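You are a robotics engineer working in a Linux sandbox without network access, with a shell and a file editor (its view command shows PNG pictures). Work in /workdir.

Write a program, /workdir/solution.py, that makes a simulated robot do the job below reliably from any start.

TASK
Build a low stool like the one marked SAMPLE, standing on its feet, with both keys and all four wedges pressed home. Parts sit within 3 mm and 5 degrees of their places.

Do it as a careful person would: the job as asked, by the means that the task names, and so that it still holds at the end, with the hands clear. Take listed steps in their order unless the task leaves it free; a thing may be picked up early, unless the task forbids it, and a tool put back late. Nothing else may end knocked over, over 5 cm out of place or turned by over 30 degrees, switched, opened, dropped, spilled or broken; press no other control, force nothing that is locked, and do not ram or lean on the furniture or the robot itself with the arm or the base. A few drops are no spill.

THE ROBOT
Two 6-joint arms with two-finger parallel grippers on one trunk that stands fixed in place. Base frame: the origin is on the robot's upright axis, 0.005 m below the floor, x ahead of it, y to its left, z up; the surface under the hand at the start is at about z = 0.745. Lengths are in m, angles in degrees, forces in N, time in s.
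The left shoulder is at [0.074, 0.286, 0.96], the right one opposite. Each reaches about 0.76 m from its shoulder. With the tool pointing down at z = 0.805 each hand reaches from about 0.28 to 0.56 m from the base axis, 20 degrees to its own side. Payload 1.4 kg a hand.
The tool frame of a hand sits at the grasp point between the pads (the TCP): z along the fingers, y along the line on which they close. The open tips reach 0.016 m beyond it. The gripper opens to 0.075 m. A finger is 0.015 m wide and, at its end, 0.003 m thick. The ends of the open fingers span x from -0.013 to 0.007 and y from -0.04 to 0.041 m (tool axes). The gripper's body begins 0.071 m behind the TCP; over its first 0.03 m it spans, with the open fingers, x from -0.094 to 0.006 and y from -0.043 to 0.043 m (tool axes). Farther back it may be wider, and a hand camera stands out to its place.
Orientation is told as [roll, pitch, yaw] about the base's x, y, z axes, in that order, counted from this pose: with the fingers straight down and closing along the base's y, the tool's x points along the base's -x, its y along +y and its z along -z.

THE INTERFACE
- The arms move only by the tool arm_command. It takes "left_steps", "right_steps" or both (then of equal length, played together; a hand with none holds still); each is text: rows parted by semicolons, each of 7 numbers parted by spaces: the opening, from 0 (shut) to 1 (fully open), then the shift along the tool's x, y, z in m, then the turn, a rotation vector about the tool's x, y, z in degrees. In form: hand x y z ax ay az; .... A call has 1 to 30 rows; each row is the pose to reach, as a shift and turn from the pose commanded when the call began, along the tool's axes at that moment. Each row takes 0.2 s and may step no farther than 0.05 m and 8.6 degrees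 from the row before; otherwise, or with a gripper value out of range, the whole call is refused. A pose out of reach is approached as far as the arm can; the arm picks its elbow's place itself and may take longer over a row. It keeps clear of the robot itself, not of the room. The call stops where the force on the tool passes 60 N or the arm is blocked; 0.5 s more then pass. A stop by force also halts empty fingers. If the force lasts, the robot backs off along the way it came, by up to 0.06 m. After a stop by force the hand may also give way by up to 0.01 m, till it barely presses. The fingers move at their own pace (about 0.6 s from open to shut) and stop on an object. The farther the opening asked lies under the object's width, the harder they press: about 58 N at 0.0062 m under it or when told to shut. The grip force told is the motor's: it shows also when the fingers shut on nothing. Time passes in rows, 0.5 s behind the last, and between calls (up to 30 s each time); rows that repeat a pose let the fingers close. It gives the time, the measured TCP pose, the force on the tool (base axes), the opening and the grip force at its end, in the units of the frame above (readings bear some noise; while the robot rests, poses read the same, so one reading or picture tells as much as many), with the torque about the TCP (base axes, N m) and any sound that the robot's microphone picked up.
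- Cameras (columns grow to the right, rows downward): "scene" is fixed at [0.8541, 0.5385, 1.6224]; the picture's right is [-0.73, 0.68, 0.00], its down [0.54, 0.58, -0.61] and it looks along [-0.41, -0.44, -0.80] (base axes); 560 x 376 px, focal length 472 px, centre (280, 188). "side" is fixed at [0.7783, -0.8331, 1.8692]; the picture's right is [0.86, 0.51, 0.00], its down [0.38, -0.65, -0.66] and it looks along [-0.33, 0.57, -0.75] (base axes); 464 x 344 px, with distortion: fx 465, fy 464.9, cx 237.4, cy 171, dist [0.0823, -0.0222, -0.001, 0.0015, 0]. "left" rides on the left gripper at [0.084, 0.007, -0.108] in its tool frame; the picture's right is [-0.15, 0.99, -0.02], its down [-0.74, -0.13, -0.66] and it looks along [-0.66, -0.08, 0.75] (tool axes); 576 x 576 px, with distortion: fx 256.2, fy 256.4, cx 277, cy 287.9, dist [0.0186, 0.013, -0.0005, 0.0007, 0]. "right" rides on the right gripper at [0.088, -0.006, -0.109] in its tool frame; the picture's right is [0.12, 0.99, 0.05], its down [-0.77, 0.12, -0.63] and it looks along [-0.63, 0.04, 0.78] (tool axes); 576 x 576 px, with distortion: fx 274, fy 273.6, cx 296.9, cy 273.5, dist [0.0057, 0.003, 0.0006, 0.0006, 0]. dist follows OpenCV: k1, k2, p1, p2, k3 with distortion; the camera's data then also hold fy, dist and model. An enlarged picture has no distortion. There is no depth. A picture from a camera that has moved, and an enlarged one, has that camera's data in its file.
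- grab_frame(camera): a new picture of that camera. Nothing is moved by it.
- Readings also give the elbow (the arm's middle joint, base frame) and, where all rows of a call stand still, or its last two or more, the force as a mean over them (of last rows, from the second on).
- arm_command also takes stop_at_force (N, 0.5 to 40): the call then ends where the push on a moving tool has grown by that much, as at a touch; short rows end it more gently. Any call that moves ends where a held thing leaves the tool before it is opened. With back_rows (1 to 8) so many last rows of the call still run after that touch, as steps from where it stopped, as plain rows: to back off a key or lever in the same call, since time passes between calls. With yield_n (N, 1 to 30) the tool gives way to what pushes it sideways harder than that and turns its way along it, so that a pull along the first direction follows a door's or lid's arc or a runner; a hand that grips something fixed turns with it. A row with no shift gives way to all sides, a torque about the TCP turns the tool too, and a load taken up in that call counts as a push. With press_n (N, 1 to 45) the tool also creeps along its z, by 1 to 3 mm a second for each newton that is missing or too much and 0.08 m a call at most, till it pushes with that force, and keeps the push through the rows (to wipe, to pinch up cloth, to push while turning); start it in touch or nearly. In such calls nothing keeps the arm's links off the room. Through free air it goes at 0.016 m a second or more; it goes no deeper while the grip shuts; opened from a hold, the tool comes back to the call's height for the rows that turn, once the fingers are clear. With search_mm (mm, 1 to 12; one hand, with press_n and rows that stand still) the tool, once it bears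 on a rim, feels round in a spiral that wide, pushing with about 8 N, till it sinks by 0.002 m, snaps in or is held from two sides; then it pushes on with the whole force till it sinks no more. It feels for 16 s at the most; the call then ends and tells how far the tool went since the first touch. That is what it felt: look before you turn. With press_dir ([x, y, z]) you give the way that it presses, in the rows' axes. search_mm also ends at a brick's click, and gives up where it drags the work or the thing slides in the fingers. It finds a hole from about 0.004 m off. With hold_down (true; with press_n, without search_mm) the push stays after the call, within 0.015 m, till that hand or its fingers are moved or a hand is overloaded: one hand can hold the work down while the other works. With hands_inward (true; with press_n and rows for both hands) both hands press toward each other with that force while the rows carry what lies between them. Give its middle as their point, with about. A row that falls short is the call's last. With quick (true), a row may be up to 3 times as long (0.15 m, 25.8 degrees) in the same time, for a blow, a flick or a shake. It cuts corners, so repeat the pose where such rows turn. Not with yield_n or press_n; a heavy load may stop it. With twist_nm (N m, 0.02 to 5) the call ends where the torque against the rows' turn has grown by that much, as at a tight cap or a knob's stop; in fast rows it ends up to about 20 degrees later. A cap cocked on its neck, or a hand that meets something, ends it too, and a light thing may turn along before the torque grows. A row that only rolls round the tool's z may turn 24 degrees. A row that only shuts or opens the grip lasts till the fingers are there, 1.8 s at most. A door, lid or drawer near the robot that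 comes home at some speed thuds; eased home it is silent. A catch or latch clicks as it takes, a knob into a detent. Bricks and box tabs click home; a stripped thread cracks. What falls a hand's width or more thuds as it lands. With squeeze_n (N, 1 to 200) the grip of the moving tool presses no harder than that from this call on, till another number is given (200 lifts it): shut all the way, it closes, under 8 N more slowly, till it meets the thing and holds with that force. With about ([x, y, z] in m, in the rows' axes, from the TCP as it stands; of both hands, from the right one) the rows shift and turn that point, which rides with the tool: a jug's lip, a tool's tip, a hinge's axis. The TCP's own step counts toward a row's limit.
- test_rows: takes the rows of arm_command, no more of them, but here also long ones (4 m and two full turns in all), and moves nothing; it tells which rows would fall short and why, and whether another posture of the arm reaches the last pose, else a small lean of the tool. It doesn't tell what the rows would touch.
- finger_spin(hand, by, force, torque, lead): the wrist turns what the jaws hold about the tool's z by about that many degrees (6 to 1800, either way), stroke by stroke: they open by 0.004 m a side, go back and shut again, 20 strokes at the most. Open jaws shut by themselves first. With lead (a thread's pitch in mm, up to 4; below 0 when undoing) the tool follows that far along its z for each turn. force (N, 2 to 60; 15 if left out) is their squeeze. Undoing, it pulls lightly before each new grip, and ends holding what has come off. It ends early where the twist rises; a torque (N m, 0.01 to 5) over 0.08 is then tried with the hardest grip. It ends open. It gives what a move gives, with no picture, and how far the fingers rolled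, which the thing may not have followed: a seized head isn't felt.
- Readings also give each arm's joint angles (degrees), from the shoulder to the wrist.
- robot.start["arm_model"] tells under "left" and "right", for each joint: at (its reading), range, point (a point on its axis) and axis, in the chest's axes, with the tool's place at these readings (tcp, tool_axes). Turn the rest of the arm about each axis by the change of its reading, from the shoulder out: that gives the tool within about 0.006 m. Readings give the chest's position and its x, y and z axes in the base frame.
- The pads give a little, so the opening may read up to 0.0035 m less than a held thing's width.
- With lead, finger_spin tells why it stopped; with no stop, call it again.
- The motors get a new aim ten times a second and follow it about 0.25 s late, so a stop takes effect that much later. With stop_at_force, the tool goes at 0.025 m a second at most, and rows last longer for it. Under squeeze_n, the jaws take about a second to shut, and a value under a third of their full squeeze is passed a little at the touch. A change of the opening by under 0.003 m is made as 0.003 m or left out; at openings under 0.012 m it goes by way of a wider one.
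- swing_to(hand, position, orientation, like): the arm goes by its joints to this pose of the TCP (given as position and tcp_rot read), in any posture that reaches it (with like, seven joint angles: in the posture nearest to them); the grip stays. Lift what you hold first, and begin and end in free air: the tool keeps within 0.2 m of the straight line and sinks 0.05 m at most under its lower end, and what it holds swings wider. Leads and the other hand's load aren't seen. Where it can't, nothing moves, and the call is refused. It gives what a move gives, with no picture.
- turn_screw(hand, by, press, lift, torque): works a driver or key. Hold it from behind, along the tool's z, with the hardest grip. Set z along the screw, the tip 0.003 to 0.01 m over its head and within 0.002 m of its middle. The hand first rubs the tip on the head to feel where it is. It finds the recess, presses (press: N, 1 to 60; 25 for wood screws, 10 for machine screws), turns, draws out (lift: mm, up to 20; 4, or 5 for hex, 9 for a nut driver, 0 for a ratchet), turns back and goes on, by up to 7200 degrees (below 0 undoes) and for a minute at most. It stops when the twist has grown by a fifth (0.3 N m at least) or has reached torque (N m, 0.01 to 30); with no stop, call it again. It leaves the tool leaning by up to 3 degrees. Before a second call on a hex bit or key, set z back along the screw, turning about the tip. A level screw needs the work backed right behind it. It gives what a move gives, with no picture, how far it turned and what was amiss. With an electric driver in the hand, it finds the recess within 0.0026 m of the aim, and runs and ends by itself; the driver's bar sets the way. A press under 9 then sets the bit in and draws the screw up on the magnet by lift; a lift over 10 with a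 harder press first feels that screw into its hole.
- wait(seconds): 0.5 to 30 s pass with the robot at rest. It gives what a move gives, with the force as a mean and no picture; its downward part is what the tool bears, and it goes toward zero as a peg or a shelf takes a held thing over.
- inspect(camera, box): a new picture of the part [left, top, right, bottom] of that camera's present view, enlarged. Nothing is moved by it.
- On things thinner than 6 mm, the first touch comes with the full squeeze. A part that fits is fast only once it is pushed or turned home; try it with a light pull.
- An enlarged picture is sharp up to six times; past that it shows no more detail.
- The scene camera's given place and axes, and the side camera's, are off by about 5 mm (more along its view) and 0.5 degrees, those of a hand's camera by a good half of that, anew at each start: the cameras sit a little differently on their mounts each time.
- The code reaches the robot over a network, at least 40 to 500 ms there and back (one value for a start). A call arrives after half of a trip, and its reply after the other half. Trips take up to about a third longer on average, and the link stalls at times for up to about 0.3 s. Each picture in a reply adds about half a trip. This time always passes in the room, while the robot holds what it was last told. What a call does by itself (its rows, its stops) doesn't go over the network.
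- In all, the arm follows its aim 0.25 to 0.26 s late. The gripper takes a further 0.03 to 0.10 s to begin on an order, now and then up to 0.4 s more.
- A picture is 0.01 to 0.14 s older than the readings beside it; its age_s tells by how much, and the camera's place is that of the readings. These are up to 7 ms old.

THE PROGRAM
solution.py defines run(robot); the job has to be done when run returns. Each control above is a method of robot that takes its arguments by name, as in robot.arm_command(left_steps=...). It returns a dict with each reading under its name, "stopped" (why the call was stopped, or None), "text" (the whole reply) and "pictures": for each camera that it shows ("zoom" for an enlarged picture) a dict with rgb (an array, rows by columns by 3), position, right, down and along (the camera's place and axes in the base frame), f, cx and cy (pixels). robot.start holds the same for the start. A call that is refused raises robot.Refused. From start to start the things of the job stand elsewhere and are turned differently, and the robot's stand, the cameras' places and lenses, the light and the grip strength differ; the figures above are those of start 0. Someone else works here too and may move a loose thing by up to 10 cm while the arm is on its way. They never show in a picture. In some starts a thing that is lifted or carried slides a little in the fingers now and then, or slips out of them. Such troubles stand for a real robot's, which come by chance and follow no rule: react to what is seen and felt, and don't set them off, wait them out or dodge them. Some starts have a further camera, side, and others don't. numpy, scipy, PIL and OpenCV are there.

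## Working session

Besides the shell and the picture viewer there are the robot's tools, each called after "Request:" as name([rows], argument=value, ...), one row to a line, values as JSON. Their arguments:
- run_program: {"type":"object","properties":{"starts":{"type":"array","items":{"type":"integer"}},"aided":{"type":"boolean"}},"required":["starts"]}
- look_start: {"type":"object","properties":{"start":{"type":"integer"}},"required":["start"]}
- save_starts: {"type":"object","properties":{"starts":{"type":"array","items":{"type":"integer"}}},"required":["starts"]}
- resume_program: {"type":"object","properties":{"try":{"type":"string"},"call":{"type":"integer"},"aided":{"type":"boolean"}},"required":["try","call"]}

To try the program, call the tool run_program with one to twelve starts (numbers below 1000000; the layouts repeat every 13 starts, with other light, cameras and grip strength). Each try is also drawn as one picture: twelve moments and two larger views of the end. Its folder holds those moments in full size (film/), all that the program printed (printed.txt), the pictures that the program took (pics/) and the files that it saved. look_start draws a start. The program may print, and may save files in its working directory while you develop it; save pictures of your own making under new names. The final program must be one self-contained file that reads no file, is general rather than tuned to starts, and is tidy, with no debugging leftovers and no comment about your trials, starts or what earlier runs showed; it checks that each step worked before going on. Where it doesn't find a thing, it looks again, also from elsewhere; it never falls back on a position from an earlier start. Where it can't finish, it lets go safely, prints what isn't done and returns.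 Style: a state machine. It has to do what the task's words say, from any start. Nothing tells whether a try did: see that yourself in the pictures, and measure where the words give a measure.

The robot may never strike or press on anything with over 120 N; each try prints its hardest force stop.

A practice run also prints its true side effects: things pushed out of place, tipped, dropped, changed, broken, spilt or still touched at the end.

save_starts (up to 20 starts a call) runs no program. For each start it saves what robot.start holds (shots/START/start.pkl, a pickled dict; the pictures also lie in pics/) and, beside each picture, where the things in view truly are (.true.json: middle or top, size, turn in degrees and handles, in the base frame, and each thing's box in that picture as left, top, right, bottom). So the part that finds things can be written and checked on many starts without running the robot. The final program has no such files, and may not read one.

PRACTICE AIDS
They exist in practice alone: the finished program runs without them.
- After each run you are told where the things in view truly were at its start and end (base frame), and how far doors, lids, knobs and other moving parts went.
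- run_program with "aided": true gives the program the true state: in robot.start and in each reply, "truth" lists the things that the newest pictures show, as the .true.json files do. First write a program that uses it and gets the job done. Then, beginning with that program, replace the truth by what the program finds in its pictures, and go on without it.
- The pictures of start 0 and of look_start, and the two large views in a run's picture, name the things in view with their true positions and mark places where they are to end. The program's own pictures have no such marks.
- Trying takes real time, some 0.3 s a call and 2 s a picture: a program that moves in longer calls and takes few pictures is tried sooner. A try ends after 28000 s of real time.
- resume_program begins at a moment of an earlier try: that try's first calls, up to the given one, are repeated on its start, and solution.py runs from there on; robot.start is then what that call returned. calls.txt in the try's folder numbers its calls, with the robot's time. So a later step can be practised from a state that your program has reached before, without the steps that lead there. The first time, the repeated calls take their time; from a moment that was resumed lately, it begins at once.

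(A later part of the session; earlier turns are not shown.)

```bash
cd /workdir && awk 'length>120 && !/if DEBUG/ {print FILENAME":"FNR": "length}' src/*.py | wc -l; awk 'length>125 && !/if DEBUG/ {print FILENAME":"FNR": "$0}' src/*.py; grep -n "\.slot\b" src/*.py exp/debug.py | cut -c1-170; grep -n "tool_pose(" src/*.py | cut -c1-150
```

```text
80
src/c_parts.py:34:     seat = [box(-140, 140, 6, 62, 134, 152)] + mirrored([box(85, 105, 19, 49, 152, 154), box(85.5, 104.5, 31, 37, 154, 172)], X)
src/c_parts.py:42: RESTS = {"foot": [np.eye(3), rot(Y, 90), rot(Y, 180)], "board": [np.eye(3), rot(X, 90)], "stretcher": [np.eye(3), rot(X, 90)],
src/d_vision.py:393:         """Update the estimate from pictures taken at one moment, with or without a first step; return each thing's agreement."""
src/f_rig.py:91:         return np.sum(view.inside(pixels, 5) & (local[:, 2] > 0.03) & (self.scene.cast(view, pixels)[0] > local[:, 2] - span / 2)) >= 2
src/f_rig.py:103:                 if unit(sight) @ camera[:3, 2] > 0.8 and self.room(arm, [inverse(arm.hand, T)], FULL_OPENING, things)[0] > 0.015:
src/f_rig.py:104:                     own = [Solid(shape, size, poses[0]) for (shape, size, poses), _ in arm.hand_bodies(T[None], FULL_OPENING)]
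src/f_rig.py:105:                     depths = np.min([shape.cast(apply(inv(U), camera[:3, 3]) / size, (around - camera[:3, 3]) @ U[:3, :3] / size)[0]
src/f_rig.py:110:             chosen.append(max(options, key=lambda option: option[0] + min([np.linalg.norm(option[3] - other[3]) for other in chosen] + [0.8])))
src/f_rig.py:200:                 need = np.min([[gap - 0.002 + 0.15 * distance(T, end) for T in tools] for gap, end in zip(at_ends, ends)], axis=0)
src/f_rig.py:201:                 if len(part) and np.any(self.room(arm, part, opening, obstacles, carried, margin) < np.minimum(need, margin) - 1e-6):
src/f_rig.py:216:                 middle = (first + last) / 2 + (attempt > 20) * self.random.normal((0, -20, 5, 0, 0, 0), (15, 15, 20, 20, 10, 30))
src/g_find.py:92:         """Look in a view for the missing things on the bench, and pose those that are found. Lost parts may lie on any face."""
src/g_find.py:153:             turns = np.repeat(turns, 20, axis=0) @ turned(steps[..., 3:].reshape(-1, 3) * (0.5 + np.ptp(cloud, axis=0) / radius))
src/g_find.py:161:                 if scores[index].max() > 0.15 and all(distance(twin, U) > radius / 4 or angle_between(twin, U) > 25 for U in found):
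src/h_plan.py:57:         return all(clearances(Solid(finger, 1.0, T[None] @ pose(side * opening / 2 * Y)), [Solid(SHAPES[kind], scale, lie)], 0.002) > 0.0015
src/h_plan.py:106:     keys = [Slot("key", (109.8 * side, 0, 59.6), (0, 0, 44), (0, 0, 24), lean=3.6 * side, host=stretcher) for side in (-1, 1)]
src/h_plan.py:108:     wedges = [Slot("wedge", (end.place[0], y, 138), (0, 0, 24), (0, 0, 6), host=end) for end in (first, second) for y in (-34, 34)]
src/h_plan.py:179:             options += [(costs[g], arm, flip, flip @ grasps.T[g], grasps.width[g]) for g in np.flatnonzero(np.isfinite(costs))]
src/h_plan.py:184:                 opening = self.opening_for(arm, start @ flip, grasp, width, [*obstacles, *wary, self.solid(kind, start)], margin)
src/h_plan.py:196:                 if self.rig.room(arm, inverse(arm.hand, way @ T), width, obstacles, limit=0.003).min() > 0.0015 + margin.room:
src/h_plan.py:276:         x, y, yaw = (axis.ravel() for axis in np.meshgrid(np.arange(0.2, 0.65, 0.015), np.arange(-0.3, 0.31, 0.015), np.arange(0, 360, 10)))
src/h_plan.py:466:                     plan = self.choose(kind, start, np.array([lifted(spot, 0.04), spot]), arms, others, self.rig.busy(), margin)
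src/h_plan.py:469:             later = crowding + np.min([(lying[arm] + (lying[arm] + later[:, None]).min(0, initial=np.inf)).min(1) for arm in arms], axis=0)
src/h_plan.py:473:         """A plan that sets a part down in easy reach, rolled by some degrees toward its next face so that it drops onto that."""
src/h_plan.py:512:                 free = (clearances(self.solid(kind, spots), others, 0.02) > 0.018) & (self.on_bench(self.footprint(kind, start), spots) > 0)
src/i_skill.py:40:             self.scene.loosen(node, millimetres * np.array([1, 0.05, 1]), millimetres * np.array([0.1, 1.4, 0.1]), holder.tool.T)
src/i_skill.py:58:         """Views from some hands, and close ones round a point from all cameras that see it; anew if a hand stirs meanwhile."""
src/j_job.py:147:             for node in gone(self.hands.compare(views, [node for node in shifted_things if self.rig.bench in node.chain()], 30)):
src/j_job.py:152:         fast = [arm.load for arm in self.rig.arms.values()] + list(self.hands.towed) + [slot.part for slot in self.slots[:5] if self.threaded]
src/j_job.py:159:         """A part that is found again stays in its slot only if it is about where it was; one that fell into its hole stays there."""
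src/j_job.py:183:         strays = sorted((stray for view in views for stray in finder.stray_wood(view, thing.kind)), key=lambda stray: -stray[0])
src/j_job.py:326:         return [slot for slot, T in homes.items() if distance(slot.part.world(), T) > 0.015 or angle_between(slot.part.world(), T) > 12]
src/j_job.py:500:         return [np.sign(slot.place[0]) * (inv(self.home(slot, self.slots[3])) @ slot.part.world() @ self.hands.mm(0, 0, 54))[0, 3]
src/j_job.py:548:         """Allow that the stool has slid on the bench and that its joints have worked; the stretcher rests in its mortises."""
src/j_job.py:566:             return self.seat(slot) @ pose(gap * X) @ hands.mm(*height * Z + aside * tight) @ pose(R=rot(np.cross(Z, tight), tilt))
src/j_job.py:570:             return arm.leeway(tool) > 1 and rig.room(arm, [inverse(arm.hand, tool)], arm.gripped + slack, rig.things())[0] > 0.001
src/j_job.py:575:         tilts = [next((side * tilt for tilt in (11, 8, 5) if has_room(at(rim - 5, 0, side * tilt))), 2 * side) for side in (1, -1)]
src/d_vision.py:73:        self.slot, self.basis = None, np.eye(6)
src/d_vision.py:130:            node.slot = self.reserve(self.spread(millimetres, degrees))
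src/d_vision.py:138:        self.cov[np.ix_(node.slot, node.slot)] += root @ root.T
src/d_vision.py:143:        self.cov[node.slot, :] = self.cov[:, node.slot] = 0
src/d_vision.py:163:            if step is not None and node.slot is not None:
src/d_vision.py:164:                twist = node.basis @ step[node.slot]
src/d_vision.py:172:            if link.slot is not None:
src/d_vision.py:175:                result[:, :, link.slot] = T[:3, :3] @ link.basis[:3] + swept @ link.basis[3:]
src/d_vision.py:324:        marks, own = [self.marks(view) for view in views], np.isin(np.arange(len(self.cov)), node.slot)
src/d_vision.py:422:        own = [node.slot for node in view.camera.chain() if node.slot is not None]
src/e_arm.py:114:        self.tool.slot = np.r_[self.errors, self.wander, self.skew]
exp/debug.py:88:            H=np.zeros((6,len(P))); H[:,arm.tool.slot]=arm.tool.basis
src/e_arm.py:95:def tool_pose(p, yaw=0.0, tilt=0.0, roll=0.0):
src/e_arm.py:111:        usual = tool_pose((0.42, 0.3 * self.side, 0.85))
src/f_rig.py:99:            tools = np.array([tool_pose((*point[:2] + (x, y), self.floor() + 0.22), yaw, tilt) for x, y, yaw, tilt in draws])
src/h_plan.py:64:                T = tool_pose(apply(lie, np.array(point) * scale / 1000), yaw, tilt) @ pose(-PAD)
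src/h_plan.py:76:        found.append((tool_pose((x / 1000, 0, 0), yaw, tilt) @ pose(np.negative(tip)), 0.0, (x / 6) ** 2 + (tilt / 32) ** 2))
src/h_plan.py:82:    found = [(tool_pose((0, 0, 0), yaw, tilt) @ pose(-PAD), 0.056, (tilt / 32) ** 2) for yaw in (90, 270) for tilt in TILTS]
src/i_skill.py:102:        usual, wary = tool_pose((0.29, 0.34 * arm.side, 1.02), -turn * arm.side, 15), [*wary, *self.rig.partner(arm)]
src/j_job.py:131:                rig.travel(arm, tool_pose((x, y * arm.side, z), yaw * arm.side, tilt))
```

```bash
cd /workdir && cat src/b_shape.py; sed -n 1,94p src/e_arm.py; cat src/g_find.py; sed -n 266,284p src/h_plan.py
```

```text
# ----------------------------------------------------------------------------
# Solids made of convex pieces
# ----------------------------------------------------------------------------


def box(x0, x1, y0, y1, z0, z1):
    return np.array(list(itertools.product((x0, x1), (y0, y1), (z0, z1))), float)


def loft(*levels):
    """A convex piece through rectangles, each given as (x0, x1, y0, y1, z)."""
    return np.array([(x, y, z) for x0, x1, y0, y1, z in levels for x in (x0, x1) for y in (y0, y1)], float)


def mirrored(pieces, axis):
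    return pieces + [piece * (1 - 2 * axis) for piece in pieces]


class Shape:
    """A solid given in millimetres, kept in metres, with its planes and its creases."""

    def __init__(self, pieces, spacing=0.005, creases=True):
        self.pieces = [np.asarray(piece, float) / 1000 for piece in pieces]
        self.corners = corners = np.vstack(self.pieces)
        self.low, self.high = corners.min(0), corners.max(0)
        self.middle = (self.low + self.high) / 2
        self.radius = float(np.linalg.norm(corners - self.middle, axis=1).max())
        faces = [self._faces(piece) for piece in self.pieces]
        most = max(len(planes) for planes in faces)
        self.planes = np.array([np.vstack([planes] + [planes[-1:]] * (most - len(planes))) for planes in faces])
        borders = [border for piece, planes in zip(self.pieces, faces) for border in self._borders(piece, planes)]
        self.edges = np.array(self._creases(borders) if creases else [border[:2] for border in borders])
        points = [np.linspace(a, b, int(np.linalg.norm(b - a) / spacing) + 2) for a, b in self.edges]
        self.points = np.unique(np.vstack(points).round(4), axis=0)

    @staticmethod
    def _faces(piece):
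        equations = ConvexHull(piece).equations
        return equations[np.unique(equations.round(6) + 0.0, axis=0, return_index=True)[1]]

    def gap(self, points):
        """Roughly how far points lie outside the solid; negative inside."""
        return (np.tensordot(points, self.planes[..., :3], (-1, -1)) + self.planes[..., 3]).max(-1).min(-1)

    @staticmethod
    def _borders(piece, planes):
        """The edges of a convex piece, each with the normal of one face beside it."""
        on = np.abs(piece @ planes[:, :3].T + planes[:, 3]) < 1e-7
        for i, j in itertools.combinations(range(len(piece)), 2):
            if np.linalg.norm(piece[j] - piece[i]) >= 0.002 and np.sum(on[i] & on[j]) >= 2:
                yield piece[i], piece[j], planes[on[i] & on[j]][0, :3]

    def _creases(self, borders):
        """Those stretches of the pieces' edges where the whole solid's surface bends."""
        creases, taken = [], np.zeros((0, 3))
        ring = np.radians(np.arange(0, 360, 10) + 3.0)
        for start, end, u in borders:
            along = end - start
            length = np.linalg.norm(along)
            count = int(length / 0.001) + 1
            points = start + np.outer((np.arange(count) + 0.5) / count, along)
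            probes = 1e-4 * (np.outer(np.cos(ring), u) + np.outer(np.sin(ring), np.cross(along / length, u)))
            solid = np.sum(self.gap(points[:, None] + probes) < 0, axis=1)
            keep = (solid != len(ring) // 2) & (solid < len(ring))
            if len(taken):
                keep &= np.linalg.norm(points[:, None] - taken, axis=2).min(1) > 0.00052
            for a, b in np.flatnonzero(np.diff(np.r_[0, keep, 0])).reshape(-1, 2):
                if (b - a) * length / count >= 0.002:
                    creases.append((start + along * a / count, start + along * b / count))
                    taken = np.vstack([taken, points[a:b]])
        return creases

    def cast(self, origin, rays):
        """For rays from one origin: the multiple of each that meets the solid, and the normal there."""
        slope = np.tensordot(rays, self.planes[..., :3], (-1, -1))
        slope[np.abs(slope) < 1e-12] = 1e-12
        t = -(self.planes[..., :3] @ origin + self.planes[..., 3]) / slope
        entries = np.where(slope < 0, t, -np.inf)
        enter, leave = entries.max(-1), np.where(slope > 0, t, np.inf).min(-1)
        enter[(enter >= leave) | (enter <= 0)] = np.inf
        rows, piece = np.arange(len(rays)), enter.argmin(1)
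        return enter[rows, piece], self.planes[piece, entries[rows, piece].argmax(-1), :3]


Solid = collections.namedtuple("Solid", "shape size T")


def least_gaps(points, poses, shape, size, limit):
    """For each pose, how near the points come to a shape when that pose carries them into its frame."""
    moved = (points @ poses[:, :3, :3].transpose(0, 2, 1) + poses[:, None, :3, 3]) / size
    rough = np.maximum(shape.low - moved, moved - shape.high).max(-1)
    which, point = np.nonzero(rough * size < limit)
    result = np.full(len(poses), limit)
    if len(which):
        np.minimum.at(result, which, size * np.maximum(shape.gap(moved[which, point]), rough[which, point]))
    return result


def clearances(mover, obstacles, limit):
    """For a solid with a stack of poses, the gap to the nearest obstacle at each pose, up to a limit."""
    shape, size, poses = mover
    result = np.full(len(poses), float(limit))
    centres = poses[:, :3, :3] @ (shape.middle * size) + poses[:, :3, 3]
    for other, other_size, T in obstacles:
        local = (centres - T[:3, 3]) @ T[:3, :3]
        outside = np.maximum(np.maximum(other.low * other_size - local, local - other.high * other_size), 0)
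        near = np.flatnonzero(np.sum(outside ** 2, axis=1) < (shape.radius * size + limit) ** 2)
        if len(near):
            relative = inv(T) @ poses[near]
            result[near] = np.minimum.reduce([
                result[near],
                least_gaps(shape.points * size, relative, other, other_size, limit),
                least_gaps(other.points * other_size, np.linalg.inv(relative), shape, size, limit)])
    return result


def heights(mover):
    """The lowest point of a solid at each of its poses."""
    shape, size, poses = mover
    return (poses[:, 2, :3] @ shape.corners.T * size).min(1) + poses[:, 2, 3]


# ----------------------------------------------------------------------------
# The arms. The left one is the mirror image of the right one.
# ----------------------------------------------------------------------------

JOINT_LIMITS = np.array([[-148, 173], [-88, 118], [2, 175], [-88, 88], [2, 178], [-118, 118]], float)
JOINT_AXES = (Z, Y, Y, Y, X, Y)
JOINT_PLACES = np.array([(0.06, -0.3, 0.96), (0.02, 0, 0), (0, 0, 0.264), (-0.06, 0, 0.245), (0, 0, 0.074), (0, 0, 0)])
FLANGE = pose((0.044, 0.1663, 0), np.array([[1, 0, 0], [0, 0, 1], [0, -1, 0]], float))
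MIRROR = np.diag([1.0, -1.0, 1.0, 1.0])
FULL_OPENING = 0.075
# How far a joint trails its command through friction, and the link its motor through play (degrees).
FRICTION = np.array([0.08, 0.24, 0.08, 0.42, 0.52, 0.55])
BACKLASH = np.array([0.1, 0.06, 0.02, 0.06, 0.11, 0.09])
STIFFNESS = np.array([360.0, 360.0, 370.0, 21.0, 21.0, 21.0])
FLEX = 6000.0  # newtons per metre by which the links bend beyond what the motors read
# The links' masses (frame, kg, centre), and the degrees per newton metre by which their weight bends each joint.
MASSES = ((1, 1.47, (0, 0, 0.13)), (2, 0.98, (-0.05, 0, 0.12)), (3, 0.47, (-0.05, 0, 0.06)), (4, 0.4, (0, 0.036, 0)),
          (6, 0.75, (-0.044, 0, -0.11)))
SAG = {"left": np.array([0, 0.04, 0.025, 0.63, 1.8, 0]), "right": np.array([0, 0.04, 0.02, 0.45, 0.88, 0])}
MOST_SKEW = 8.6  # degrees by which a shift of the whole workspace can set a joint off
# What is left unexplained of each joint's angle, with an empty and with a full hand (degrees).
WANDER = np.array([[0.11, 0.04, 0.05, 0.09, 0.07, 0.06], [0.11, 0.09, 0.1, 0.18, 0.15, 0.12]])


def joint_frames(hand, q):
    """The frames behind the six joints, then the tool's."""
    frames, T = [], np.eye(4)
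    for place, (i, j), angle in zip(JOINT_PLACES, ((0, 1), (2, 0), (2, 0), (2, 0), (1, 2), (2, 0)), np.radians(q)):
        step = pose(place)
        step[i, i] = step[j, j] = math.cos(angle)
        step[j, i], step[i, j] = math.sin(angle), -math.sin(angle)
        T = T @ step
        frames.append(T)
    frames = np.array(frames + [T @ FLANGE])
    return MIRROR @ frames @ MIRROR if hand == "left" else frames


def forward(hand, q):
    return joint_frames(hand, q)[-1]


def joint_axes(hand, frames):
    axes = np.array(JOINT_AXES) * ((-1, 1, -1) if hand == "left" else 1)
    return np.einsum("nij,nj->ni", frames[:6, :3, :3], axes)


def jacobian(hand, frames, point):
    """Shift of a point on the tool (m) and turn of the tool (rad) per radian of each joint."""
    axes = joint_axes(hand, frames)
    return np.hstack([np.cross(axes, point - frames[:6, :3, 3]), axes]).T


def sag(hand, frames):
    """The angles by which the arm's weight bends its joints beyond what they read."""
    moments = sum(mass * (apply(frames[link], centre) - frames[:6, :3, 3]) * (np.arange(6) <= link)[:, None]
                  for link, mass, centre in MASSES)
    return SAG[hand] * -9.81 * np.cross(joint_axes(hand, frames), moments)[:, 2]


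def bounded(angles):
    return angles / np.maximum(np.abs(angles).max(-1, keepdims=True) / MOST_SKEW, 1)


def inverse(hand, T):
    """The elbow-up joint angles for a tool pose or a stack of them, whatever the limits; NaN beyond the arm's length."""
    if hand == "left":
        T = MIRROR @ T @ MIRROR
    x_axis, z_axis = T[..., :3, 0], T[..., :3, 2]
    wx, wy, wz = np.moveaxis(T[..., :3, 3] - 0.044 * x_axis - 0.1663 * z_axis - JOINT_PLACES[0], -1, 0)
    swing = np.arctan2(wy, wx)
    c, s = np.cos(swing), np.sin(swing)
    (xo, xs), (zo, zs) = ((c * v[..., 0] + s * v[..., 1], c * v[..., 1] - s * v[..., 0]) for v in (x_axis, z_axis))
    side = np.arccos(np.clip(zs, -1, 1))
    pitch = np.arctan2(zo, z_axis[..., 2]) % (2 * math.pi)
    c, s = np.cos(pitch), np.sin(pitch)
    roll = np.arctan2(xs * np.sin(side) - (s * xo + c * x_axis[..., 2]) * zs, c * xo - s * x_axis[..., 2])
    out, up = np.hypot(wx, wy) - 0.02 - 0.074 * s, wz - 0.074 * c
    upper, fore = 0.264, math.hypot(0.06, 0.245)
    cosine = (out * out + up * up - upper * upper - fore * fore) / (2 * upper * fore)
    bend = np.arccos(np.where(np.abs(cosine) > 1, np.nan, cosine))
    shoulder = np.arctan2(out, up) - np.arctan2(fore * np.sin(bend), upper + fore * cosine)
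    elbow = bend + math.atan2(0.06, 0.245)
    return np.degrees(np.stack([swing, shoulder, elbow, pitch - shoulder - elbow, side, roll], -1))


def leeway(q):
    """Degrees to the nearest joint limit, the stretched elbow and a folded wrist counting as limits."""
    limits = np.minimum(q - JOINT_LIMITS[:, 0], JOINT_LIMITS[:, 1] - q).min(-1)
    result = np.minimum(limits, np.minimum((q[..., 2] - 28) / 2, 68 - np.abs(q[..., 4] - 90)))
    return np.where(np.isnan(result), -99.0, result)




# ----------------------------------------------------------------------------
# Finding things
# ----------------------------------------------------------------------------

# Where the racks hold their parts, in millimetres from the rack's middle on the bench.
RACKED = {"end rack": [("end", (x, 0, 22)) for x in (-40, 40)],
          "key rack": [("key", (x, 27.5, 4)) for x in (-25, 35)] + [("wedge", (x, -27.5, 8)) for x in (-72, -24, 24, 72)]}
KEY_RACK_PLACE = (15.5, -164, 0)
LOOSE = ("board", "board", "stretcher", "foot", "foot")
WORK_AREA = np.array([(0.15, -0.8), (1.15, 0.9)])
# How far first poses may be off, in millimetres and degrees.
ON_BENCH = (8, 8, 0.01), (0.01, 0.01, 4)
FLAT = (3, 3, 0.01), (0.01, 0.01, 4)
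ASKEW = 3, 6

Outline = collections.namedtuple("Outline", "T inner ring")


def scattered(points, count):
    """Some of the points, as far apart as they come."""
    chosen, gaps = [0], np.full(len(points), np.inf)
    while len(chosen) < min(count, len(points)):
        gaps = np.minimum(gaps, np.linalg.norm(points - points[chosen[-1]], axis=1))
        chosen.append(int(gaps.argmax()))
    return points[chosen]


def inner_points(shape, count):
    points = np.random.default_rng(0).uniform(shape.low, shape.high, (6000, 3))
    return scattered(points[shape.gap(points) < -min(0.003, shape.radius / 40)], count)


def make_outline(shape, scale, rest):
    """How a shape rests over the origin, with points within it and pairs of points of which one is seen beside it."""
    T, (width, length, height) = lying_pose(shape, scale, rest), np.ptp(shape.corners @ rest.T, axis=0) * scale
    x, y = width / 2 + 0.008, length / 2 + 0.008
    border = np.vstack([np.linspace(a, b, 40) for a, b in itertools.pairwise([(x, y), (-x, y), (-x, -y), (x, -y), (x, y)])])
    ring = scattered(border, 32)
    return Outline(T, apply(T, inner_points(shape, 60) * scale),
                   np.array([np.column_stack([ring, np.full(len(ring), z)]) for z in (0, height)]))


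class Finder:
    """Finds things by their outline in wood colour, then tests each find by its edges."""

    def __init__(self, rig):
        self.rig, self.scene = rig, rig.scene
        self.sample = self._add("sample", rig.bench)
        self.end_rack, self.key_rack = (self._add(kind, rig.bench) for kind in RACKED)
        self.parts = [self._add(kind, rig.bench) for kind in LOOSE]
        for rack in (self.end_rack, self.key_rack):
            self.parts += [self._add(kind, rack, place) for kind, place in RACKED[rack.kind]]

    def _add(self, kind, parent, place=(0, 0, 0)):
        T = pose(np.array(place) * self.scene.scale / 1000)
        return self.scene.add(Node(kind, parent, T, None, "rack" if kind in RACKED else "wood"), (1.5, 1.5, 0.5), 1)

    def show(self, root, present):
        for node in self.scene.family(root):
            node.shape = SHAPES[node.kind] if present else None

    def missing(self):
        return [node for node in (self.sample, self.end_rack, self.key_rack, *self.parts) if node.shape is None]

    def guesses(self, node, view, timber, fallen):
        """First poses for a thing that stands on the bench, or may have fallen over there, as (score, pose)."""
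        scale = self.scene.scale
        if node is self.key_rack:
            beside = pose(np.array(KEY_RACK_PLACE) * scale / 1000)
            return [(1.0, self.end_rack.T @ flip @ beside) for flip in (np.eye(4), HALF_TURN) if self.end_rack.shape]
        shape = SHAPES["racked ends" if node is self.end_rack else node.kind]
        rests = [np.eye(3)] + [rot(Z, yaw) @ rest for rest in (RESTS[node.kind][1:] if fallen else ()) for yaw in (0, 180)]
        return [guess for rest in rests for guess in self.sweep(view, timber, make_outline(shape, scale, rest))]

    def trial(self, views, node, T, spread):
        """How well a thing fits some views from a first pose on, and the scene's poses with it."""
        scene = self.scene
        before, cov, parent = scene.snapshot(), scene.cov.copy(), node.parent
        scene.reset(node, self.rig.bench, T, *spread, WORLD)
        self.show(node, True)
        report = scene.fit(views)
        shares, weights = np.array([report.get(member, (0, 0)) for member in scene.family(node)]).T
        after = scene.snapshot()
        self.show(node, False)
        scene.restore(before)
        scene.cov, node.parent = cov, parent
        return shares @ np.sqrt(weights) / (np.sqrt(weights).sum() + 1), after

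    def find(self, view, lost=()):
        """Look in a view for the missing things on the bench, and pose those that are found. Lost parts may lie on any face."""
        loose = [part for part in self.parts if part.kind in LOOSE or (part.kind == "end" and part.parent is self.rig.bench)]
        for group in ([self.sample], [self.end_rack], [self.key_rack], loose):
            while self.find_one({node.kind: node for node in group if node.shape is None}.values(), view, lost):
                pass

    def find_one(self, nodes, view, lost):
        if not nodes:
            return False
        timber = self.timber(view)
        guesses = [(*guess, node) for node in nodes
                   for guess in self.guesses(node, view, timber, node in lost)]
        best = (0.6 if lost else 0.5, None, None)
        for _, T, node in sorted(guesses, key=lambda guess: -guess[0])[:12 if lost else 6]:
            best = max(best, (*self.trial([view], node, T, ON_BENCH), node), key=lambda option: option[0])
            if DEBUG and lost: print('   ',node.kind,round(_,2),T[:2,3]*1000,round(yaw_of(T)),'rest',rest_of(node.kind,T) if node.kind in RESTS else 0,'best',round(best[0],2))
            if best[0] > 0.7 and not lost:
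                break
        _, poses, node = best
        if node:
            self.scene.restore(poses)
            self.scene.reset(node, self.rig.bench, node.T, (80, 80, 0.01), (0.01, 0.01, 20), WORLD)
            self.show(node, True)
            self.scene.measure(view, node)
            self.scene.loosen(node, (1.5, 1.5, 0), (0, 0, 1), WORLD)
        return node is not None

    def stray_wood(self, view, kind):
        """Places on the bench where a view shows wood that no known thing accounts for, as (area, point)."""
        mask = cv2.morphologyEx(np.uint8(self.timber(view, kind in PINS) > 0.3), cv2.MORPH_OPEN, np.ones((3, 3), np.uint8))
        _, _, stats, centres = cv2.connectedComponentsWithStats(mask)
        camera = view.camera.world()
        rays = view.rays(centres[1:]) @ camera[:3, :3].T
        depths = (self.rig.floor() + 0.015 - camera[2, 3]) / np.minimum(rays[:, 2], -0.01)
        points, areas = camera[:3, 3] + depths[:, None] * rays, stats[1:, cv2.CC_STAT_AREA] * (depths / view.focal[0]) ** 2
        return [(area, point) for area, point in zip(areas, points)
                if area > 0.25 * SHAPES[kind].radius * min(SHAPES[kind].radius, 0.03)
                and np.all((WORK_AREA[0] < point[:2]) & (point[:2] < WORK_AREA[1]))]

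    def tumble(self, kind, views, point):
        """Poses near a point, turned in any way, at which a part lies within the stray wood of all views; best first."""
        shape, scale, floor, random = SHAPES[kind], self.scene.scale, self.rig.floor(), np.random.default_rng(0)
        cloud, radius = (inner_points(shape, 48) - shape.middle) * scale, shape.radius * scale
        timbers = [self.timber(view, kind in PINS) for view in views]

        def shade(points):
            return np.mean([lookup(timber, view.project(apply(inv(view.camera.world()), points)))
                            for view, timber in zip(views, timbers)], axis=0)

        def rate(places, turns):
            points = cloud @ turns.transpose(0, 2, 1) + places[:, None]
            return shade(points).mean(1) - 20 * np.maximum(floor - points[..., 2].min(1), 0)

        places = random.uniform(-0.06, 0.06, (40000, 3)) + (*point[:2], max(point[2] - 0.04, floor + 0.06))
        places = random.choice(places[np.argsort(-shade(places[:, None])[:, 0])[:200]], 20000)
        turns = Rotation.from_quat(random.normal(size=(len(places), 4))).as_matrix()
        best = np.argsort(-rate(places, turns))[:60]
        places, turns = places[best], turns[best]
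        for stride in np.geomspace(0.3, 0.015, 40):
            steps = stride * random.normal(size=(len(places), 20, 6)) * (np.arange(20) > 0)[:, None]
            places = (places[:, None] + 0.5 * radius * steps[..., :3]).reshape(-1, 3)
            turns = np.repeat(turns, 20, axis=0) @ turned(steps[..., 3:].reshape(-1, 3) * (0.5 + np.ptp(cloud, axis=0) / radius))
            scores = rate(places, turns).reshape(-1, 20)
            best = scores.argmax(1) + 20 * np.arange(len(scores))
            places, turns = places[best], turns[best]
        found = []
        for index in np.argsort(-scores.max(1)):
            T = pose(places[index] - floor * Z, turns[index]) @ pose(-shape.middle * scale)
            for twin in (plainest(kind, scale, twin) for twin in (T, T @ half_turn(kind, scale, Y))):
                if scores[index].max() > 0.15 and all(distance(twin, U) > radius / 4 or angle_between(twin, U) > 25 for U in found):
                    found.append(twin)
                    if DEBUG>1: print('    tumble %.2f'%scores[index].max(),places[index]*1000,twin[2,:3]*100)
        return found

    def find_fallen(self, part, outlines, views, point):
        """Look for a part near a point, however it lies: by its outline in some views and its edges in the present ones."""
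        scale, kind = self.scene.scale, part.kind
        starts = [(plainest(kind, scale, inv(self.rig.bench.T) @ part.world()), ASKEW)]
        for T in self.tumble(kind, outlines, point)[:6]:
            lie = lying_pose(SHAPES[kind], scale, RESTS[kind][rest_of(kind, T)])
            upright = T @ inv(lie)
            if tilt_of(upright) < 25 and upright[2, 3] < 0.006:
                starts.append((flat_pose(*upright[:2, 3], 0, yaw_of(upright)) @ lie, FLAT))
            starts.append((T, ASKEW))
        best = (0.55, None, None)
        for T, spread in starts:
            share, poses = self.trial(views, part, T, spread)
            if DEBUG: print('    trial',spread is FLAT,'%.2f'%share,T[:3,3]*1000,poses[0][self.scene.nodes.index(part)][2,:3]*100)
            best = max(best, (share + 0.03 * (spread is FLAT), poses, spread), key=lambda option: option[0])
            if best[0] > 0.85:
                break
        _, poses, spread = best
        if poses:
            self.scene.restore(poses)
            self.scene.reset(part, self.rig.bench, part.T, *spread, WORLD)
            self.show(part, True)

    def near_edge(self, views):
        """The bench's edge toward the robot, as a pose on it whose y axis points inward. The racks stand square to it."""
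        frame = self.key_rack.world() @ pose(SHAPES["key rack"].low * self.scene.scale * Y)
        along, inward = np.meshgrid(np.arange(-0.8, 0.1, 0.01), np.arange(0, -0.13, -0.002))
        points = apply(frame, np.dstack([along, inward, 0 * along]))
        steps = []
        for view in views:
            pixels = view.project(apply(inv(view.camera.world()), points))
            free = view.inside(pixels, 8) & (self.scene.cast(view, pixels.reshape(-1, 2))[1] < 0).reshape(along.shape)
            colour = cv2.blur(lookup(view.colour, pixels), (1, 5))[:, free.all(0)] if free.all(0).any() else None
            if colour is not None:
                steps.append(np.linalg.norm(colour[6:] - colour[:-6], axis=2) / (colour[3:-3, :, 0] + 30))
        if not steps:
            return frame
        profile = np.minimum(np.hstack(steps), 0.3).mean(1)
        if DEBUG>1: print((profile*100).round().astype(int))
        first = np.flatnonzero(profile > 0.85 * profile.max())[0]
        return frame @ pose(inward[first + 3, 0] * Y) if profile.max() > 1.5 * np.median(profile) else frame

    def timber(self, view, dark=False):
        """A picture that is 1 on pale wood, or on dark, -1 off it and 0 where a known thing is in the way."""
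        known = np.zeros(view.rgb.shape[:2], np.uint8)
        back = inv(view.camera.world())
        for node in self.scene.nodes:
            for piece in node.shape.pieces if node.shape and not (dark and node.stuff == "rack") else ():
                points = apply(back @ node.world(), piece * self.scene.size_of(node))
                if points[:, 2].min() > 0.02:
                    cv2.fillConvexPoly(known, cv2.convexHull(view.project(points).round().astype(np.int32)), 1)
        rim = 2 * math.ceil(view.focal[0] / 500) + 1
        known = cv2.dilate(known, np.ones((rim, rim), np.uint8)) | (view.border == 0)
        rgb = cv2.GaussianBlur(view.rgb.astype(np.float32), (0, 0), 1.0) + 6
        woodiness = 2.2 * np.log(rgb[..., 0] / rgb[..., 1]) if dark else cv2.GaussianBlur(view.wood, (0, 0), 1.0)
        bench = view.project(apply(back, self._grid(0.01)))
        column, row = bench[view.inside(bench)].astype(int).T
        levels = woodiness[row, column][known[row, column] == 0]
        level = np.percentile(levels, 20 if dark else 35) if len(levels) else np.inf
        return np.float32(np.clip((woodiness - level - 0.42) / (0.12 if dark else 0.2), -1, 1) * (1 - known))

    def _grid(self, step):
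        x, y = np.meshgrid(*(np.arange(low, high, step) for low, high in WORK_AREA.T))
        return np.column_stack([x.ravel(), y.ravel(), np.full(x.size, self.rig.floor())])

    def sweep(self, view, timber, outline):
        """The likeliest poses on the bench for an outline, as (score, pose)."""
        back = inv(view.camera.world()).astype(np.float32)

        def shade(spots, points):
            local = apply(back, spots).astype(np.float32)[:, None] + (points @ back[:3, :3].T).astype(np.float32)
            return lookup(timber, view.project(local))

        def rate(spots, yaw):
            R = rot(Z, yaw)
            inner = shade(spots, outline.inner @ R.T)
            ring = np.minimum(*(shade(spots, level @ R.T) for level in outline.ring))
            return sum(values.sum(1) / (np.abs(values).sum(1) + 0.25 * values.shape[1]) for values in (inner, -ring)) / 1.6

        step = np.clip(np.ptp(outline.inner[:, :2], axis=0).min() / 3, 0.004, 0.012)
        spots = self._grid(step)
        core = outline.inner[np.argsort(np.linalg.norm(outline.inner[:, :2], axis=1))[:30:4]]
        spots = spots[shade(spots, core).max(1) > 0.5]
        if not len(spots):
            return []
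        yaws = np.arange(0, 180, np.clip(np.degrees(1.3 * step / np.abs(outline.inner[:, :2]).max()), 4, 12))
        scores = np.array([rate(spots, yaw) for yaw in yaws])
        found = []
        while len(found) < 3 and scores.max() > 0.3:
            turn_index, spot = np.unravel_index(scores.argmax(), scores.shape)
            found.append((scores.max(), flat_pose(*spots[spot] - self.rig.floor() * Z, yaws[turn_index]) @ outline.T))
            near = np.linalg.norm(spots - spots[spot], axis=1) < 3.5 * step
            scores[np.ix_(np.abs(wrap(yaws - yaws[turn_index], 180)) < 20, near)] = -1
        return found

    def on_bench(self, points, poses):
        """For each pose, how far the points lie within the bench's known part."""
        local = inv(self.edge) @ poses
        x, y = np.moveaxis(points @ local[:, :2, :3].transpose(0, 2, 1) + local[:, None, :2, 3], 2, 0)
        return np.minimum.reduce([y, x - self.span[0], self.span[1] - x]).min(1)

    def sites(self, layout):
        """Poses for the stool, the easiest first, judged by the arms' reach."""
        scale, floor = self.scene.scale, self.rig.floor()
        x, y, yaw = (axis.ravel() for axis in np.meshgrid(np.arange(0.2, 0.65, 0.015), np.arange(-0.3, 0.31, 0.015), np.arange(0, 360, 10)))
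        sites = flat_poses(x, y, floor, yaw)
        feet = np.vstack([patch(*np.array([(x - 21, -82), (x + 21, 82)]) * scale / 1000) for x in (-95 - SPARE, 95)])
        sites = sites[self.on_bench(feet, sites) > 0]
        fixed = self.rig.things([part for part in self.parts if part.kind in LOOSE])
        room = np.minimum(self.on_bench(feet, sites) + 0.012, plan_gaps(patch(*self.zone()), sites, fixed))
        sites, costs = sites[room > 0.015], 0.05 / room[room > 0.015]

        def reach(arm, tools, own):
```

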